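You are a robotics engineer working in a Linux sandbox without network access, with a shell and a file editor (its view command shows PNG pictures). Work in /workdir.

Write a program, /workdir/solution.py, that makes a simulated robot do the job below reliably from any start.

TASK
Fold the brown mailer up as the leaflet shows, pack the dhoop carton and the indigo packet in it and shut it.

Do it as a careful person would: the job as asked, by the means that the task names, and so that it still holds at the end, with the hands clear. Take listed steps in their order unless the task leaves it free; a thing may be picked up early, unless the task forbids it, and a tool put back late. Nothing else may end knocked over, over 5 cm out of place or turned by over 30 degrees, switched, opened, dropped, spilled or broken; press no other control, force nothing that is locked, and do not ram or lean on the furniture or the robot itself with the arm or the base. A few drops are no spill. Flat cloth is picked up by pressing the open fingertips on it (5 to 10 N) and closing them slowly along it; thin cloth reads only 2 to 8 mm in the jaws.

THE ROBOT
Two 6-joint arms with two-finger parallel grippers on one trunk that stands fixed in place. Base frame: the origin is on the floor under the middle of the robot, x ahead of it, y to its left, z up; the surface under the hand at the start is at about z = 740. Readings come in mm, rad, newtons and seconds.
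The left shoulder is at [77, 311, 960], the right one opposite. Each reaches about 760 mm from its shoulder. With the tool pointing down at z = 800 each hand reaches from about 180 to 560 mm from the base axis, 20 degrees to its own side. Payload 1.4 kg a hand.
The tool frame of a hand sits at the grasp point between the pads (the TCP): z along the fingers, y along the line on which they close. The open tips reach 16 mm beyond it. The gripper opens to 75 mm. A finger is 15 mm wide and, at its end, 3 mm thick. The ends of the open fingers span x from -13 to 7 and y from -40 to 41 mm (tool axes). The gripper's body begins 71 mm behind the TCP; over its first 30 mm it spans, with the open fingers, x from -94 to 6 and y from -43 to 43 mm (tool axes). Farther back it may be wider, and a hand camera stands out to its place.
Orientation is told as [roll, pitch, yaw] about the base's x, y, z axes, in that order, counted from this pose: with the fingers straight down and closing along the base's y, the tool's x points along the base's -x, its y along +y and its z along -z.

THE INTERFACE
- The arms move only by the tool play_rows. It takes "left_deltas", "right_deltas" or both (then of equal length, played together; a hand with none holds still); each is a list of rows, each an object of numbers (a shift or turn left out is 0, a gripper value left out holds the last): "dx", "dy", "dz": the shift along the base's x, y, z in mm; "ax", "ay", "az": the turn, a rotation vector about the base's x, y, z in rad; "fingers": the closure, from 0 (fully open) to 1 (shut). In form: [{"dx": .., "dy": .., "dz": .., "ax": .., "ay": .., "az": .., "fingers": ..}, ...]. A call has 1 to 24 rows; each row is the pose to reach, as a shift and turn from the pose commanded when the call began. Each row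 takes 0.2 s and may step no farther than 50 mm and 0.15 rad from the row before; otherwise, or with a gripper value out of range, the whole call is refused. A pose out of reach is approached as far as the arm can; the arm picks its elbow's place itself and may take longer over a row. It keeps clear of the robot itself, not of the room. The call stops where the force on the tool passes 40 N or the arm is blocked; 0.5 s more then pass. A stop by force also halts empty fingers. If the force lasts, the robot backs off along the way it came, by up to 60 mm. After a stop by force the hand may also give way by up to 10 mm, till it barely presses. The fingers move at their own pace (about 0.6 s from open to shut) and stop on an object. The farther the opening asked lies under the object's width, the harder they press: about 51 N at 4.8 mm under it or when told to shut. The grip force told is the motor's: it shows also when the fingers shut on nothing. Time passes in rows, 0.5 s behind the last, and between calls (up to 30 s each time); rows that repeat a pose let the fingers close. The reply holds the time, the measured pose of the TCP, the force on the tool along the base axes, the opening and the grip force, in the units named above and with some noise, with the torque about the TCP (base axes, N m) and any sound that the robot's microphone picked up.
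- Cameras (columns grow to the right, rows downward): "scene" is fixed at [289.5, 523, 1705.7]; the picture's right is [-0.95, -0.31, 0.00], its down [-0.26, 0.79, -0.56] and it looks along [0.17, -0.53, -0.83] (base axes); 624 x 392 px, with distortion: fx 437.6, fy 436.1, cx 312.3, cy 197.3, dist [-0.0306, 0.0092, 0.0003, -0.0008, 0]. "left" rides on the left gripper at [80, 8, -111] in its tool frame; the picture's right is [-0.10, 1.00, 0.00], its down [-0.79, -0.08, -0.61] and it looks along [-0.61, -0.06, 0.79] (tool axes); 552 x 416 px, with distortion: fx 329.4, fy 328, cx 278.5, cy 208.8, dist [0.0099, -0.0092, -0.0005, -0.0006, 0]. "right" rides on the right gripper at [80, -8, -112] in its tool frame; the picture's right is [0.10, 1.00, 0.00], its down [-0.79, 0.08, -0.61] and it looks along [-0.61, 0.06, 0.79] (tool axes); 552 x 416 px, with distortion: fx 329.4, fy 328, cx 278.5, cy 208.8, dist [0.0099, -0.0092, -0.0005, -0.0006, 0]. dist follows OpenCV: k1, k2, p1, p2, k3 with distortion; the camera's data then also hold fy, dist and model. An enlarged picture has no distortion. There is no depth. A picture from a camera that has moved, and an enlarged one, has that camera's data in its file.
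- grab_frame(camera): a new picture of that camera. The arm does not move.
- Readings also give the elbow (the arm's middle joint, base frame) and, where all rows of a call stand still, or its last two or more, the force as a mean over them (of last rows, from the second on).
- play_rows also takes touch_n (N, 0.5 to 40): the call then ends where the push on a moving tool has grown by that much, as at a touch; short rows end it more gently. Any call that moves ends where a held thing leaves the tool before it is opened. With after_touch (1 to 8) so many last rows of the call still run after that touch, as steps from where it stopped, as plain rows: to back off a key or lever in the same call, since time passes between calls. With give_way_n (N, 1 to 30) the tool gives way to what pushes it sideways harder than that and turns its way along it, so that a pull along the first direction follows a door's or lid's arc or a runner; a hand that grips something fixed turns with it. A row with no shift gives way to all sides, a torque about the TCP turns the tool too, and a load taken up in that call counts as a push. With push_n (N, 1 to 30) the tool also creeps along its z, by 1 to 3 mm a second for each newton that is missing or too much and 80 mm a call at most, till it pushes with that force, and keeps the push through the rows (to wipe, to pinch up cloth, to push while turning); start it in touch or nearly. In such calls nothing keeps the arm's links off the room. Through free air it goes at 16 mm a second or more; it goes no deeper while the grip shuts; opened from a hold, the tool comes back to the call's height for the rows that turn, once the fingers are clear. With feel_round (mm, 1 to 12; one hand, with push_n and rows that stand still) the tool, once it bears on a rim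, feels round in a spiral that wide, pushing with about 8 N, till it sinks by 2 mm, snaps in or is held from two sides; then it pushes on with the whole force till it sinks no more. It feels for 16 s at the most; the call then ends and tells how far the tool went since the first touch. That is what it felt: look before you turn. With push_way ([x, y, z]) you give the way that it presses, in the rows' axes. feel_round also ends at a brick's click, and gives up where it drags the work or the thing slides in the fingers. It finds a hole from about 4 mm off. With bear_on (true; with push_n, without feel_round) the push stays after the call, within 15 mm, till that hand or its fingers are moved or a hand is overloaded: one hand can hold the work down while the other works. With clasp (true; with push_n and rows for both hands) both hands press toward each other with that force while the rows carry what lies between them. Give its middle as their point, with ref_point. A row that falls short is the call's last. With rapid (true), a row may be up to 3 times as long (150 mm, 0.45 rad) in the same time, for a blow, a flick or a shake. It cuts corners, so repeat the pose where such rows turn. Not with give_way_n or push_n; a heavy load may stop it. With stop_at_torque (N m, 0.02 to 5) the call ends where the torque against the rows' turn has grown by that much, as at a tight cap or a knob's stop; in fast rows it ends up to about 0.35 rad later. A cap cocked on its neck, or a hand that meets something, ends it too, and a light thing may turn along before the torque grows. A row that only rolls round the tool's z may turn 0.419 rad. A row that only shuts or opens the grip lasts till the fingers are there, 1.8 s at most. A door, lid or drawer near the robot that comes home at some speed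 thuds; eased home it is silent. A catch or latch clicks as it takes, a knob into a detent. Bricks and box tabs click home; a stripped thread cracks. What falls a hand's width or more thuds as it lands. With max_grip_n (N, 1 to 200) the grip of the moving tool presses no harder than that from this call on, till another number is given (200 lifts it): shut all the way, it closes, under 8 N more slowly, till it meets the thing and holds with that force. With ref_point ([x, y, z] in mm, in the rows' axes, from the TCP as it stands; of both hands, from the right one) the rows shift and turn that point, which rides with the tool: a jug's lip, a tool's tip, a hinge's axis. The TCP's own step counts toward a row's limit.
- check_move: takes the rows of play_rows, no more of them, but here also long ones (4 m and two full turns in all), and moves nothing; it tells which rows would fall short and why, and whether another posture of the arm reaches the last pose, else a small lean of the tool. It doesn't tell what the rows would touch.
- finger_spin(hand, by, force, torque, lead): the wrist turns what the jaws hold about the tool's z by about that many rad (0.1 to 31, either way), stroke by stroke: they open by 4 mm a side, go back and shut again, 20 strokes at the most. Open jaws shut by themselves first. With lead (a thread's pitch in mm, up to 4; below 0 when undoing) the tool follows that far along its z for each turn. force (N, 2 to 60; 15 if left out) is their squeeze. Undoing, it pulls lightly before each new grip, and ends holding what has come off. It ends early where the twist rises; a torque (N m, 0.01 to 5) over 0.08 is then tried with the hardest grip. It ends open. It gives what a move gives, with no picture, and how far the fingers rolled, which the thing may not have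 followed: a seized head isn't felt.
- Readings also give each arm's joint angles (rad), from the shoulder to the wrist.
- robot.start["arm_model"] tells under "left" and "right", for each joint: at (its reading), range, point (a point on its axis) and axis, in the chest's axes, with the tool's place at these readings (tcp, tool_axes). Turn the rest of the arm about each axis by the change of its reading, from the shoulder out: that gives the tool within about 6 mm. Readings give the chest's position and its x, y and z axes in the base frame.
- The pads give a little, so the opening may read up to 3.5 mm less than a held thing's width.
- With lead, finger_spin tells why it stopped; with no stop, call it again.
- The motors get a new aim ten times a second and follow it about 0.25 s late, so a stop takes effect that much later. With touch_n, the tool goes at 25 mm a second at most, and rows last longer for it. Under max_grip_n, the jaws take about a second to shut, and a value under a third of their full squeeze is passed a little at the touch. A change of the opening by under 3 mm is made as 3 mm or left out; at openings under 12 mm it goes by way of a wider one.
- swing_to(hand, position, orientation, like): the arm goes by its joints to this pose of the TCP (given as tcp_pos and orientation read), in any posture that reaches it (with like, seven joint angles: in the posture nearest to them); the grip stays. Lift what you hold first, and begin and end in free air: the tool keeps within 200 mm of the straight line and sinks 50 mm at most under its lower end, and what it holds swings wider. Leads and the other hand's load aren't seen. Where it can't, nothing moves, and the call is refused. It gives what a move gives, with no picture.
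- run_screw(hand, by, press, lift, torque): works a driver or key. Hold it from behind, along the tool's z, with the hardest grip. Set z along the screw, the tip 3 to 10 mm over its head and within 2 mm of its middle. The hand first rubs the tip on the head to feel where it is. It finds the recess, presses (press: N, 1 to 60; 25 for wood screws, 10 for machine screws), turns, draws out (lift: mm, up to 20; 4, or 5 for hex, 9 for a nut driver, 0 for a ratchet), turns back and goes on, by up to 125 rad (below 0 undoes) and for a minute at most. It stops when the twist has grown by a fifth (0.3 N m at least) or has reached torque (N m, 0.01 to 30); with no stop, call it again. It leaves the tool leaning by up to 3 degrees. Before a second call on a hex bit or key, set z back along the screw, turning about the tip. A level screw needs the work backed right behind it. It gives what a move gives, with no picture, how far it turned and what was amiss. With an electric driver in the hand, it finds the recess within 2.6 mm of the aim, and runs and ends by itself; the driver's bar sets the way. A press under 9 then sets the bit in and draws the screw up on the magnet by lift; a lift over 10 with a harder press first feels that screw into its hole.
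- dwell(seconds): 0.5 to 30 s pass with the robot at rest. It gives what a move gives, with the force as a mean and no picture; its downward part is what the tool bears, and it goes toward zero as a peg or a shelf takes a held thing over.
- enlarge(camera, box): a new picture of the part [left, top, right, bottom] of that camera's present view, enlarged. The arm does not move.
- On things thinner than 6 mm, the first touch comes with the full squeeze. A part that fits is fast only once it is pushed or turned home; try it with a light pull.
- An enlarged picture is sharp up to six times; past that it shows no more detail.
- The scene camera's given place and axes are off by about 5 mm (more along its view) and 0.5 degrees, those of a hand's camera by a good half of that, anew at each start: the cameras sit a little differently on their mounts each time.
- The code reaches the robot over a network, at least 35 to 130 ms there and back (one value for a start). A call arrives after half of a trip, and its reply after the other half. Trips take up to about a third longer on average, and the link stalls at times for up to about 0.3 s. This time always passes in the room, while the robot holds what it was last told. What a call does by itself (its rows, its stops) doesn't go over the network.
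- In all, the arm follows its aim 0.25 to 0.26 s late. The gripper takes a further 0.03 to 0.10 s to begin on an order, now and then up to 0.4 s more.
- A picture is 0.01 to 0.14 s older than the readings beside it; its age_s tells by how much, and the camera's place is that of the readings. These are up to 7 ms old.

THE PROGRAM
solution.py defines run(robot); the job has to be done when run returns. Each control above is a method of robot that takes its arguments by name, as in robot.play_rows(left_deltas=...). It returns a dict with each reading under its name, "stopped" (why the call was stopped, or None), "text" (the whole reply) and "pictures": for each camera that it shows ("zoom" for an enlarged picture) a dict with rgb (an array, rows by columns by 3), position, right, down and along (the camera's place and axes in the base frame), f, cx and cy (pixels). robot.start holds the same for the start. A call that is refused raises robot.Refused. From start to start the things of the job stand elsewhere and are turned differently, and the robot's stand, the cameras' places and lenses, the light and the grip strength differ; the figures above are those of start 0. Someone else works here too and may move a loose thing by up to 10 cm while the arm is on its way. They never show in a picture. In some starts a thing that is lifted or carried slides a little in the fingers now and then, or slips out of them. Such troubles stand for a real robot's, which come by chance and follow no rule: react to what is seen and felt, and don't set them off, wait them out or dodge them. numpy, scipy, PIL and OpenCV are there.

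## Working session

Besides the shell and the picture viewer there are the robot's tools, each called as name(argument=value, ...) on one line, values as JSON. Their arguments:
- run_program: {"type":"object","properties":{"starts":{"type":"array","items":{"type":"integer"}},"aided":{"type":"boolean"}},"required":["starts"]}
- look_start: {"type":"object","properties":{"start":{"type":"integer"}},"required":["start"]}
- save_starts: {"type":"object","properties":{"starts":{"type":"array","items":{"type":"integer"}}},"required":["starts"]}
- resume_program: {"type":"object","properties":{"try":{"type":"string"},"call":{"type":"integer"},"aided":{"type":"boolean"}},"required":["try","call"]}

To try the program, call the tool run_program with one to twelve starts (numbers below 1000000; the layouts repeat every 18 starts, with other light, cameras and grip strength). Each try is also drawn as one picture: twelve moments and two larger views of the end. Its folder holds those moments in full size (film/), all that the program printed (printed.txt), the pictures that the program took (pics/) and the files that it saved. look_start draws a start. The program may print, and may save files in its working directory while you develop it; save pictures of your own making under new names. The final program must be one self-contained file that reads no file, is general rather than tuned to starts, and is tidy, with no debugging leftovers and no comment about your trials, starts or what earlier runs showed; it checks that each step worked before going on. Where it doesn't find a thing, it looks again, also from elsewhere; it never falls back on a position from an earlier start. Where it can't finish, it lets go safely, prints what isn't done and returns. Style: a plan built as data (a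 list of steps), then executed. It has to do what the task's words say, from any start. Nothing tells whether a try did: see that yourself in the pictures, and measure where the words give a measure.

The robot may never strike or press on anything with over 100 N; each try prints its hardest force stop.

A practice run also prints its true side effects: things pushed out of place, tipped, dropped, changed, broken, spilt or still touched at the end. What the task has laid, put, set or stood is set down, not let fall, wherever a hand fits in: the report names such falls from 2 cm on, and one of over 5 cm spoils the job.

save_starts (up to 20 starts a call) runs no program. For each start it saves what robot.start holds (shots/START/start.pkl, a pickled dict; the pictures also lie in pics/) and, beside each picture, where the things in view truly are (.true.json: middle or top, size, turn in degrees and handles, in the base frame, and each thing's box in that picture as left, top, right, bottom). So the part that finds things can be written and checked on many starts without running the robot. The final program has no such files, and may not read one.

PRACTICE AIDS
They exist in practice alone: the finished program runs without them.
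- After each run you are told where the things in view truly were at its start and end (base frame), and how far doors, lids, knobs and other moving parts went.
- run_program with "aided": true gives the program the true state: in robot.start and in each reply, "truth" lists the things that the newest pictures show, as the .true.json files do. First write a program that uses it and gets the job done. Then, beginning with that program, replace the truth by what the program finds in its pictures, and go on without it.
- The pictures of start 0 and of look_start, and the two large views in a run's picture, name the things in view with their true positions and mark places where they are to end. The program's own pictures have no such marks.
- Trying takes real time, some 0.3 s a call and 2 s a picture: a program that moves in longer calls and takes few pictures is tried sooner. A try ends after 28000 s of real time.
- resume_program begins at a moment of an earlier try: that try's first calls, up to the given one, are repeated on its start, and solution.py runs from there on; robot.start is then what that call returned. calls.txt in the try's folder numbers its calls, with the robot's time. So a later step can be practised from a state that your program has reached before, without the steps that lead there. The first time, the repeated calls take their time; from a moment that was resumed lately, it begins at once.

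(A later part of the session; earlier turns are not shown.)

```bash
cd /workdir; cat > sm2 <<'E'
#!/bin/bash
/workdir/sm "$@" | sed -E 's/ L=-[0-9]+(\([-+0-9]+\))?//; s/ [lr](fe|be)=[0-9]+(\([-+0-9]+\))?//g; s/ ri=3[0-9](\([-+0-9]+\))?//; s/\| [0-9]+,[-0-9]+,([-0-9]+) y[-0-9.]+ p[-0-9]+ /| z\1 /; s/ e \[[-0-9,]+\]//g' | cut -c1-150
E
chmod +x sm2; ./sm2 079 | grep -v "raise_out\|let_flaps\|hold_flap\|release"
```

```text
== hold the front and back walls upright call 181 t=398 real 0
187 hold_wall l [-28,94,191] F [0,0,-1] w75.0 g0 r [-36,-86,192] F [1,1,1] w74.5 g0 | z-0 r-0 F=83 li=36
look 189 hold_walls_upright q0.79 n724 err[-1.4 3.0 1.1] 391,1,-0 y2.1 p-0 r-0 F=83 li=36(+6)
191 draw_ears r [0,-91,108] F [2,0,0] w21.6 g0 | z-0 r-0 F=83 B=79
193 draw_ears r [6,-90,24] F [0,0,1] w15.8 g0 | z-0 r-0 F=83 B=79
195 insist r [7,-91,21] F [1,0,2] w15.8 g0 | z-0 r-0 F=83 B=79
197 pinch_lig r [6,-92,19] F [1,0,2] w2.9 g6 | z-1 r-0 F=83 B=79
199 draw_ears r [3,-92,3] F [-2,0,12] w2.9 g6 | z-1 r0 F=92 B=88
201 draw_ears r [4,-91,4] F [-1,1,1] w2.9 g7 | z-0 r0 F=92 B=88
203 hold_wall r [3,-91,5] F [1,0,0] w2.9 g6 | z-0 r0 F=92 B=88
205 insist r [1,-92,7] F [0,0,0] w2.9 g6 | z1 r-1 F=92 B=88
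207 insist r [2,-93,8] F [-1,1,0] w2.9 g7 | z1 r-1 F=92 B=88
209 insist r [2,-92,9] F [1,1,0] w2.9 g6 | z2 r-1 F=92 B=87
211 insist r [2,-92,9] F [0,1,0] w2.9 g7 | z2 r-1 F=92 B=87
look 213 hold_walls_upright q0.79 n369 err[-0.1 5.1 1.4] 387,-2,3 y2.2 p1 r-1 F=92 B=87
219 lift_off r [4,-93,106] F [0,1,0] w23.9 g0 | z0 r-0 F=83 B=79
221 hold_wall l [-25,92,193] F [0,0,-1] w75.0 g0 r [-35,-88,196] F [-1,0,0] w74.8 g0 | z0 r-0 F=83 li=36
look 223 hold_walls_upright q0.84 n728 err[-1.4 2.8 1.1] 387,-2,0 y2.3 p0 r-0 F=83 li=36(+6)
225 draw_ears r [0,-92,111] F [6,4,-1] w21.6 g0 | z0 r-0 F=83 B=79
227 draw_ears r [10,-90,25] F [0,0,1] w15.8 g0 | z0 r-0 F=83 B=79
229 insist r [10,-91,21] F [-1,1,1] w15.8 g0 | z0 r-0 F=83 B=79
231 insist r [10,-92,20] F [0,0,0] w15.8 g0 | z0 r-0 F=83 B=79
233 insist r [10,-92,20] F [0,2,0] w15.8 g0 | z0 r-0 F=83 B=79
235 insist r [9,-92,20] F [0,1,0] w15.8 g0 | z0 r-0 F=83 B=79
237 pinch_lig r [7,-93,19] F [0,0,0] w2.9 g7 | z0 r-0 F=83 B=79
239 draw_ears r [4,-92,3] F [-2,0,12] w2.9 g6 | z-0 r-0 F=92 B=85
241 draw_ears r [5,-91,4] F [-1,0,0] w2.9 g6 | z-0 r-0 F=92 B=85
243 hold_wall r [5,-90,5] F [0,0,0] w2.9 g7 | z0 r0 F=92 B=85
245 insist r [3,-92,8] F [1,0,0] w2.9 g6 | z1 r-1 F=92 B=85
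look 247 hold_walls_upright q0.79 n361 err[-0.5 5.5 1.1] 383,-5,1 y1.6 p1 r-1 F=92 B=85 li=36(+4)(-5)
253 lift_off r [3,-95,104] F [0,0,-1] w23.9 g0 | z-0 r-0 F=83 B=79
255 hold_wall l [-27,92,193] F [1,1,1] w75.0 g0 r [-33,-90,194] F [-2,0,-1] w75.0 g0 | z-0 r0 F=83 li=36
look 257 hold_walls_upright q0.86 n788 err[-1.4 3.6 1.0] 383,-5,-0 y1.5 p-0 r0 F=83 li=36(+5)
259 draw_ears r [-1,-92,109] F [6,4,0] w21.8 g0 | z-0 r-0 F=83 B=79
261 draw_ears r [15,-91,22] F [-1,0,0] w16.0 g0 | z-0 r-0 F=83 B=79
263 insist r [12,-92,20] F [0,0,0] w16.0 g0 | z-0 r-0 F=83 B=79
265 insist r [12,-92,20] F [0,0,0] w16.0 g0 | z-0 r-0 F=83 B=79
267 insist r [12,-92,20] F [0,0,0] w16.0 g0 | z-0 r-0 F=83 B=79
269 insist r [12,-92,20] F [0,-1,1] w16.0 g0 | z-0 r-0 F=83 B=79
271 pinch_lig r [12,-91,21] F [1,0,0] w2.7 g7 | z0 r0 F=83 B=79
273 draw_ears r [5,-93,3] F [-3,-1,12] w2.9 g7 | z-0 r-0 B=92
275 draw_ears r [6,-92,4] F [-1,0,0] w2.9 g7 | z-0 r-0 B=92
277 hold_wall r [5,-93,5] F [1,1,0] w2.9 g8 | z1 r-0 B=92
279 insist r [3,-94,8] F [0,0,-1] w2.9 g7 | z1 r-1 B=92
look 281 hold_walls_upright q0.80 n350 err[-0.2 2.5 1.3] 380,-8,2 y0.6 p1 r-1 B=92(-5)(-3)
283 hold_wall r [5,-91,9] F [0,0,0] w2.9 g8 | z2 r-1 B=92
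285 insist r [5,-91,9] F [2,1,1] w2.9 g7 | z2 r-1 B=92
287 insist r [4,-92,10] F [0,1,0] w2.9 g7 | z3 r-1 B=92
289 insist r [3,-92,11] F [-1,0,-1] w2.9 g8 | z3 r-1 B=92
look 291 hold_walls_upright q0.64 n341 err[1.5 3.9 1.6] 376,-10,3 y0.6 p1 r-1(-7) B=92(-7)
297 lift_off r [4,-95,110] F [1,0,0] w23.9 g0 | z-0 r-0 F=83 B=79
299 hold_wall l [-29,91,193] F [1,0,0] w75.0 g0 r [-35,-89,194] F [-1,-1,0] w75.0 g0 | z-1 r-0 F=83 li=36
look 301 hold_walls_upright q0.85 n776 err[-1.1 3.1 1.1] 376,-11,-0 y0.7 p-0 r0 F=83 li=36(+4)
303 draw_ears r [0,-92,109] F [6,4,0] w21.8 g0 | z-0 r-0 F=83 B=79
305 draw_ears r [9,-91,23] F [-2,0,1] w16.0 g0 | z-0 r-0 F=83 B=79
307 insist r [8,-93,19] F [-1,-1,0] w16.0 g0 | z-0 r-0 F=83 B=79
309 insist r [11,-90,21] F [0,0,0] w16.0 g0 | z-0 r-0 F=83 B=79
311 insist r [10,-92,21] F [1,0,0] w16.0 g0 | z-0 r-0 F=83 B=79
313 pinch_lig r [9,-92,20] F [0,-1,0] w2.7 g6 | z-0 r-0 F=83 B=79
315 draw_ears r [5,-92,3] F [-1,0,11] w2.9 g8 | z-0 r-0 F=92
317 draw_ears r [6,-91,4] F [1,0,2] w2.9 g7 | z-0 r-0 F=92
319 hold_wall r [5,-92,6] F [0,1,0] w2.9 g7 | z0 r-0 F=92
321 insist r [3,-93,8] F [0,0,0] w2.9 g8 | z2 r-1 F=92
look 323 hold_walls_upright q0.82 n347 err[-0.4 2.3 1.4] 372,-13,2 y0.1 p1 r-1 F=92(-3)(-4)
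329 lift_off r [5,-91,105] F [0,0,-1] w23.9 g0 | z-0 r-0 F=83 B=79
!! hold the front and back walls upright: it did not work
339 let_go r [-22,-92,218] F [0,0,-4] w31.9 g0 | z-0 r0 F=83 B=79 li=36
341 take_stoc l [-29,92,192] F [3,0,0] w75.0 g0 r [-33,-89,197] F [0,0,0] w75.0 g0 | z-0 r0 F=83 li=36
look 343 take_stock q0.85 n732 err[-1.2 2.3 1.0] 372,-13,-0 y0.2 p-0 r0 F=83 lt=1 li=36(-6)
345 hold_wall l [-30,91,192] F [1,0,0] w75.0 g0 r [-32,-89,196] F [1,0,0] w75.0 g0 | z-0 r0 F=83 li=36
look 347 hold_walls_upright q0.87 n792 err[-1.2 3.0 1.0] 372,-13,-0 y0.2 p-0 r0 F=83 lt=1 li=36(-7)
349 draw_ears r [1,-92,108] F [2,1,0] w22.3 g0 | z-0 r-0 F=83 B=79
351 draw_ears r [7,-91,22] F [0,0,1] w16.2 g0 | z-0 r-0 F=83 B=79
353 insist r [7,-91,22] F [-1,0,1] w16.2 g0 | z-0 r-0 F=83 B=79
355 pinch_lig r [6,-92,20] F [-1,1,0] w2.7 g7 | z-0 r-0 F=83 B=79
357 draw_ears r [3,-91,3] F [-1,0,11] w2.9 g7 | z-0 r-0 F=92
359 draw_ears r [4,-91,4] F [0,0,1] w2.9 g7 | z-0 r-0 F=92
361 hold_wall r [3,-91,5] F [0,1,-1] w2.9 g6 | z0 r-0 F=92
363 insist r [1,-92,7] F [0,1,-1] w2.9 g6 | z1 r-1 F=92
365 insist r [1,-93,8] F [0,0,-2] w2.9 g7 | z2 r-1 F=92
look 367 hold_walls_upright q0.83 n350 err[-0.7 3.2 1.3] 366,-17,2 y0.5 p1 r-1 F=92(-4)(-3) ro=0
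373 lift_off r [3,-91,104] F [-1,-1,0] w23.9 g0 | z-0 r-0 F=83 B=79
375 hold_wall l [-29,92,192] F [1,-1,-1] w75.0 g0 r [-34,-88,196] F [0,0,0] w74.5 g0 | z0 r-0 F=83 li=36
look 377 hold_walls_upright q0.86 n746 err[-1.2 2.5 1.0] 367,-16,0 y0.6 p0 r-0 F=83 lt=1(+3) li=36(-8)
379 draw_ears r [-1,-92,108] F [4,4,0] w22.5 g0 | z-0 r-0 F=83 B=79
381 draw_ears r [7,-91,23] F [0,1,0] w16.4 g0 | z-0 r-0 F=83 B=79
383 insist r [8,-92,20] F [0,0,-1] w16.4 g0 | z-0 r-0 F=83 B=79
385 pinch_lig r [9,-92,19] F [1,1,0] w2.7 g8 | z-0 r-0 F=83 B=79
387 draw_ears r [4,-92,3] F [-3,-1,12] w2.9 g6 | z0 r-0 F=92
389 draw_ears r [5,-91,4] F [2,1,2] w2.9 g5 | z-0 r-0 F=92
391 hold_wall r [3,-92,5] F [0,0,0] w2.9 g5 | z0 r0 F=92
393 insist r [2,-93,7] F [1,-1,-1] w2.9 g5 | z1 r-0 F=92
395 insist r [2,-93,8] F [1,-1,-1] w2.9 g5 | z2 r-1 F=92
look 397 hold_walls_upright q0.83 n350 err[-0.6 2.7 1.4] 363,-20,2 y-0.0 p1 r-1 F=92(-4)(-3) ro=0(+3) rt=0
399 hold_wall r [3,-91,9] F [0,1,1] w2.9 g4 | z2 r-1 F=92
401 insist r [2,-92,11] F [0,0,-1] w2.9 g5 | z3 r-1 F=92
403 insist r [2,-92,12] F [1,0,0] w2.9 g5 | z3 r-1 F=92
look 405 hold_walls_upright q0.76 n350 err[1.2 4.8 1.5] 360,-22,3 y0.3 p2 r-1 F=92(-8)(-3) rt=0(+3)
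411 lift_off r [4,-93,108] F [0,0,0] w23.9 g0 | z0 r-0 F=83 B=79
413 hold_wall l [-29,90,193] F [1,-1,1] w75.0 g0 r [-33,-89,195] F [-2,0,-1] w75.0 g0 | z0 r-0 F=83 li=35
look 415 hold_walls_upright q0.87 n776 err[-1.2 2.9 1.0] 360,-22,0 y0.6 p0 r-0 F=83 lt=1(+5) li=35(-9)
417 draw_ears r [-1,-93,109] F [2,2,0] w22.1 g0 | z0 r-0 F=83 B=79
419 draw_ears r [13,-90,24] F [0,0,1] w16.2 g0 | z0 r-0 F=83 B=79
421 insist r [11,-92,20] F [-1,0,0] w16.2 g0 | z0 r-0 F=83 B=79
423 insist r [11,-92,20] F [-1,1,1] w16.2 g0 | z0 r-0 F=83 B=79
425 insist r [11,-92,20] F [-2,0,-1] w16.2 g0 | z0 r-0 F=83 B=79
427 pinch_lig r [12,-91,21] F [0,1,0] w2.7 g7 | z0 r-0 F=83 B=79
429 draw_ears r [7,-93,3] F [-2,-1,11] w2.9 g6 | z-0 r-0 F=92 B=92
431 draw_ears r [7,-92,4] F [1,1,2] w2.9 g5 | z-0 r-0 F=92 B=92
433 hold_wall r [7,-92,5] F [0,2,0] w2.9 g4 | z0 r-0 F=92 B=92
435 insist r [5,-94,8] F [0,0,0] w2.9 g5 | z2 r-1 F=92 B=92
look 437 hold_walls_upright q0.83 n352 err[-0.5 3.9 1.2] 358,-26,2 y-0.2 p1 r-1 F=92 B=92 lw=-1(-3) ro=0(+3)
439 hold_wall r [6,-92,9] F [1,1,0] w2.9 g5 | z2 r-1 F=92 B=92
441 insist r [5,-93,10] F [1,1,0] w2.9 g5 | z3 r-1 F=92 B=92
443 insist r [5,-93,11] F [0,0,1] w2.9 g5 | z4 r-1 F=92 B=92
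look 445 hold_walls_upright q0.75 n337 err[0.4 4.3 1.3] 355,-27,4 y-0.1 p1 r-1 F=92 B=92 lw=-1 ro=0(+4)
447 hold_wall r [4,-94,12] F [0,0,0] w2.9 g5 | z4 r-1 F=92 B=92
449 insist r [2,-95,14] F [0,0,0] w2.9 g4 | z5 r-2 F=92 B=92
451 insist r [2,-95,16] F [0,0,0] w2.9 g5 | z7 r-2 F=92 B=92
look 453 hold_walls_upright q0.75 n356 err[2.0 5.1 1.8] 351,-30,7 y-0.2 p2 r-2 F=92(+3) B=92 lw=-1 rt=0
459 lift_off r [2,-96,113] F [0,0,-1] w23.9 g0 | z-0 r-0 F=83 B=79
461 hold_wall l [-28,92,194] F [1,-1,0] w75.0 g0 r [-33,-88,194] F [-1,1,0] w75.0 g0 | z-0 r0 F=83 li=35
look 463 hold_walls_upright q0.82 n720 err[-0.9 2.3 1.1] 351,-30,-0 y-0.1 p-0 r0 F=83 lw=-1 lt=1(+6) li=35(-11)
465 draw_ears r [0,-92,108] F [3,1,-1] w21.8 g0 | z-0 r-0 F=83 B=79
467 draw_ears r [16,-94,22] F [-1,0,1] w16.0 g0 | z-0 r-0 F=83 B=79
469 insist r [14,-92,21] F [1,0,1] w16.0 g0 | z-0 r-0 F=83 B=79
471 pinch_lig r [14,-92,21] F [-1,-1,1] w2.7 g7 | z0 r-0 F=83 B=79
473 draw_ears r [7,-94,3] F [-2,-1,13] w2.9 g8 | z-0 r-0 F=84 B=92
475 draw_ears r [8,-93,4] F [-1,0,2] w2.9 g7 | z-0 r-0 F=84 B=92
477 hold_wall r [7,-94,5] F [0,0,1] w2.9 g7 | z0 r0 F=83 B=92
479 insist r [5,-95,7] F [0,-1,0] w2.9 g7 | z2 r-1 F=83 B=92
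look 481 hold_walls_upright q0.78 n372 err[-1.5 2.5 1.2] 351,-35,2 y-1.0 p1 r-1 F=83 B=92 lw=-1(-5)(-4) rt=0(+5)
487 lift_off r [8,-92,102] F [0,0,-1] w23.9 g0 | z-0 r-0 F=83 B=79
!! hold the front and back walls upright: it did not work
497 let_go r [-15,-91,213] F [0,-1,-1] w31.9 g0 | z-0 r0 F=83 B=79 li=35
499 take_stoc l [-31,91,194] F [3,0,1] w75.0 g0 r [-31,-89,195] F [-2,0,0] w74.5 g0 | z-0 r-0 F=83 li=35
look 501 take_stock q0.89 n783 err[-1.0 2.2 1.1] 351,-35,-0 y-1.0 p0 r-0 F=83 lw=-1 li=35(-11)
503 hold_wall l [-33,90,193] F [2,0,-1] w75.0 g0 r [-32,-90,194] F [-1,0,-1] w74.5 g0 | z-0 r-0 F=83 li=35
look 505 hold_walls_upright q0.89 n772 err[-0.8 2.7 1.1] 351,-35,-0 y-1.0 p0 r-0 F=83 lw=-1 li=35(-11)
507 draw_ears r [0,-93,109] F [1,-2,0] w22.3 g0 | z-0 r-0 F=83 B=79
509 draw_ears r [8,-92,23] F [0,1,1] w16.2 g0 | z-0 r-0 F=83 B=79
511 insist r [7,-92,21] F [1,0,1] w16.2 g0 | z-0 r-0 F=83 B=79
513 pinch_lig r [6,-92,20] F [0,-1,0] w2.9 g6 | z-0 r-0 F=83 B=79
515 draw_ears r [4,-91,3] F [-4,-1,12] w2.9 g7 | z0 r0 F=92
517 draw_ears r [5,-91,4] F [0,0,1] w2.9 g7 | z0 r0 F=92
519 hold_wall r [3,-92,5] F [1,2,0] w2.9 g7 | z0 r0 F=92
521 insist r [1,-94,6] F [0,0,0] w2.9 g7 | z1 r-0 F=92
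523 insist r [1,-94,8] F [1,1,0] w2.9 g7 | z3 r-0 F=92
look 525 hold_walls_upright q0.84 n368 err[-0.1 1.8 1.2] 345,-38,3 y-0.6 p1 r-0 F=92 lw=-1(-4)(-4) rt=0(+8)
531 lift_off r [4,-91,103] F [1,0,-2] w23.9 g0 | z0 r-0 F=83 B=79
533 hold_wall l [-30,91,193] F [2,-1,0] w75.0 g0 r [-32,-89,194] F [0,0,0] w74.8 g0 | z0 r-0 F=83 li=35
look 535 hold_walls_upright q0.85 n716 err[-1.4 1.9 1.1] 343,-39,0 y-0.6 p0 r-0 F=83 lw=-1 li=35(-12)
537 draw_ears r [1,-90,109] F [3,1,0] w22.1 g0 | z0 r-0 F=83 B=79
539 draw_ears r [9,-91,23] F [1,1,0] w16.0 g0 | z0 r-0 F=83 B=79
541 insist r [10,-92,20] F [0,0,2] w16.0 g0 | z0 r-0 F=83 B=79
543 insist r [9,-92,20] F [0,0,0] w16.0 g0 | z0 r-0 F=83 B=79
545 insist r [8,-92,19] F [1,0,0] w16.0 g0 | z0 r-0 F=83 B=79
547 insist r [7,-93,20] F [-1,0,-1] w16.0 g0 | z0 r-0 F=83 B=79
549 pinch_lig r [7,-92,20] F [0,0,-1] w2.9 g7 | z0 r-0 F=83 B=79
551 draw_ears r [4,-92,3] F [-2,-1,13] w2.9 g8 | z-0 r-0 F=92
553 draw_ears r [5,-91,4] F [0,1,1] w2.9 g7 | z-0 r-0 F=92
555 hold_wall r [4,-92,5] F [1,0,0] w2.9 g6 | z0 r0 F=92
557 insist r [2,-93,7] F [0,1,0] w2.9 g7 | z1 r-1 F=92
look 559 hold_walls_upright q0.84 n352 err[-0.2 2.2 1.3] 339,-43,1 y-0.6 p1 r-1 F=92 lw=-1(-3)(-4)(-3) rt=0(+8)
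561 hold_wall r [3,-92,9] F [1,2,0] w2.9 g7 | z2 r-1 F=92
563 insist r [3,-92,9] F [-1,1,0] w2.9 g7 | z2 r-1 F=92
565 insist r [2,-93,11] F [1,0,0] w2.9 g7 | z3 r-1 F=92
look 567 hold_walls_upright q0.80 n352 err[0.2 1.1 1.6] 335,-45,3 y-0.5 p1 r-1 F=92 lw=-1(-4)(-3) ro=0(+4) rt=0(+6)
573 lift_off r [2,-92,108] F [0,1,-2] w23.9 g0 | z-0 r-0 F=83 B=79
575 hold_wall l [-30,90,194] F [1,-1,0] w75.0 g0 r [-34,-90,193] F [0,0,1] w75.0 g0 | z-0 r-0 F=83 li=35
look 577 hold_walls_upright q0.85 n714 err[-1.5 1.9 0.9] 335,-46,-0 y-0.1 p-0 r-0 F=83 lw=-1 li=35(-13)
579 draw_ears r [0,-93,109] F [-1,-2,0] w22.3 g0 | z-0 r-0 F=83 B=79
581 draw_ears r [13,-90,21] F [-1,0,0] w16.4 g0 | z-0 r-0 F=83 B=79
583 insist r [11,-91,20] F [1,1,0] w16.4 g0 | z-0 r-0 F=83 B=79
585 pinch_lig r [11,-92,20] F [-1,1,0] w2.7 g6 | z-0 r-0 F=83 B=79
587 draw_ears r [6,-93,3] F [-1,0,12] w2.9 g5 | z0 r-0 F=92
589 draw_ears r [7,-92,4] F [-1,2,3] w2.9 g4 | z-0 r-0 F=92
591 hold_wall r [6,-93,4] F [0,1,0] w2.9 g5 | z0 r-0 F=92
593 insist r [5,-95,7] F [0,1,0] w2.9 g5 | z2 r-1 F=92
look 595 hold_walls_upright q0.83 n342 err[-0.4 2.0 1.3] 333,-50,2 y-1.1 p0 r-1 F=92 lw=-1(-3) rt=0(+7)
597 hold_wall r [5,-93,7] F [1,0,1] w2.9 g5 | z2 r-1 F=92
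599 insist r [4,-93,9] F [1,0,0] w2.9 g5 | z2 r-1 F=92
601 insist r [3,-94,10] F [0,0,0] w2.9 g5 | z3 r-1 F=92
603 insist r [4,-94,12] F [0,0,0] w2.9 g5 | z5 r-1 F=92
605 insist r [4,-94,12] F [-1,0,1] w2.9 g5 | z5 r-1 F=92
look 607 hold_walls_upright q0.80 n349 err[0.8 3.9 1.6] 329,-53,5 y-1.2 p1 r-1 F=92 lw=-1(-3) ro=0(+3) rt=0(+5)
613 lift_off r [6,-96,109] F [1,0,0] w23.9 g0 | z0 r0 F=83 B=79
615 hold_wall l [-31,90,193] F [2,-1,0] w75.0 g0 r [-33,-90,194] F [0,1,0] w75.0 g0 | z0 r-0 F=83 li=35
look 617 hold_walls_upright q0.86 n704 err[-1.0 2.1 1.1] 329,-54,0 y-1.0 p0 r-0 F=83 lw=-1(-3) lt=1(+9) li=35(-13)
619 draw_ears r [0,-92,109] F [-4,-2,-1] w21.8 g0 | z0 r0 F=83 B=79
621 draw_ears r [16,-91,21] F [0,0,0] w16.0 g0 | z0 r0 F=83 B=79
623 insist r [14,-93,20] F [-1,1,0] w16.0 g0 | z0 r0 F=83 B=79
625 insist r [14,-92,19] F [0,0,-1] w16.0 g0 | z0 r0 F=83 B=79
627 insist r [12,-93,20] F [0,0,-2] w16.0 g0 | z0 r0 F=83 B=79
629 insist r [16,-91,23] F [-1,0,-1] w16.0 g0 | z0 r0 F=83 B=79
631 pinch_lig r [15,-91,23] F [0,0,0] w2.7 g6 | z0 r-0 F=83 B=79
633 draw_ears r [7,-93,3] F [-2,0,13] w2.9 g7 | z-0 r-0 F=88 B=92
635 draw_ears r [8,-92,4] F [0,2,2] w2.9 g7 | z-0 r-0 F=88 B=92
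637 hold_wall r [7,-93,4] F [0,0,-2] w2.9 g7 | z0 r-0 F=88 B=92
639 insist r [5,-94,8] F [0,0,-2] w2.9 g7 | z3 r-1 F=88 B=92
look 641 hold_walls_upright q0.80 n387 err[-0.3 3.0 1.2] 326,-57,3 y-1.2 p0 r-1 F=88 B=92 lw=-1(-4)(-4)(-3) ro=0(+3) rt=-0(+3)
643 hold_wall r [5,-93,8] F [0,0,-1] w2.9 g7 | z2 r-1 F=88 B=92
645 insist r [4,-94,10] F [0,0,-1] w2.9 g7 | z3 r-1 F=88 B=92
647 insist r [4,-94,10] F [1,0,-2] w2.9 g7 | z3 r-1 F=88 B=92
look 649 hold_walls_upright q0.67 n357 err[0.5 3.4 1.4] 323,-59,3 y-1.3 p1 r-1 F=88 B=92 lw=-1(-4)(-7)(-3) ro=0(+3)
651 hold_wall r [5,-93,10] F [0,1,-1] w2.9 g7 | z3 r-1 F=88 B=92
653 insist r [3,-94,11] F [1,0,-2] w2.9 g7 | z4 r-1 F=88 B=92
655 insist r [3,-94,11] F [1,-1,-1] w2.9 g7 | z4 r-1 F=88 B=92
657 insist r [3,-94,12] F [0,-1,-1] w2.9 g7 | z4 r-2 F=88 B=92
look 659 hold_walls_upright q0.73 n376 err[1.6 4.2 1.9] 320,-61,4 y-1.6 p2 r-2 F=88 B=92 lw=-1(-6)
661 hold_wall r [3,-93,13] F [0,0,0] w2.9 g7 | z4 r-2 F=88 B=92
663 insist r [2,-94,13] F [0,0,-1] w2.9 g7 | z5 r-2 F=88 B=92
665 insist r [1,-95,14] F [1,-1,-1] w2.9 g7 | z5 r-2 F=88 B=92
look 667 hold_walls_upright q0.70 n376 err[2.5 4.7 1.7] 317,-63,5 y-1.4 p2 r-2 F=88(+3) B=92 lw=-1(-6)(-3)
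673 lift_off r [5,-95,111] F [0,1,-1] w23.9 g0 | z-0 r-0 F=83 B=79
!! hold the front and back walls upright: it did not work
!! Not done: hold the front and back walls upright; fold the left side wall; fold the right side wall; pack the dhoop carton; pack the indigo packet; 
end real 816
```

```bash
cd /workdir; ls; wc -l src/*.py
```

```text
b
dev
lg
mk
pics
runs
short
shots
sm
sm2
solution.py
src
start0
  184 src/a_geometry.py
  299 src/b_arms.py
  269 src/c_vision.py
   65 src/d_calibration.py
   69 src/e_items.py
  138 src/f_job.py
   63 src/g_survey.py
  168 src/h_walls.py
  166 src/i_sides.py
  168 src/j_pack.py
  120 src/k_lid.py
   90 src/z_plan.py
 1799 total
```

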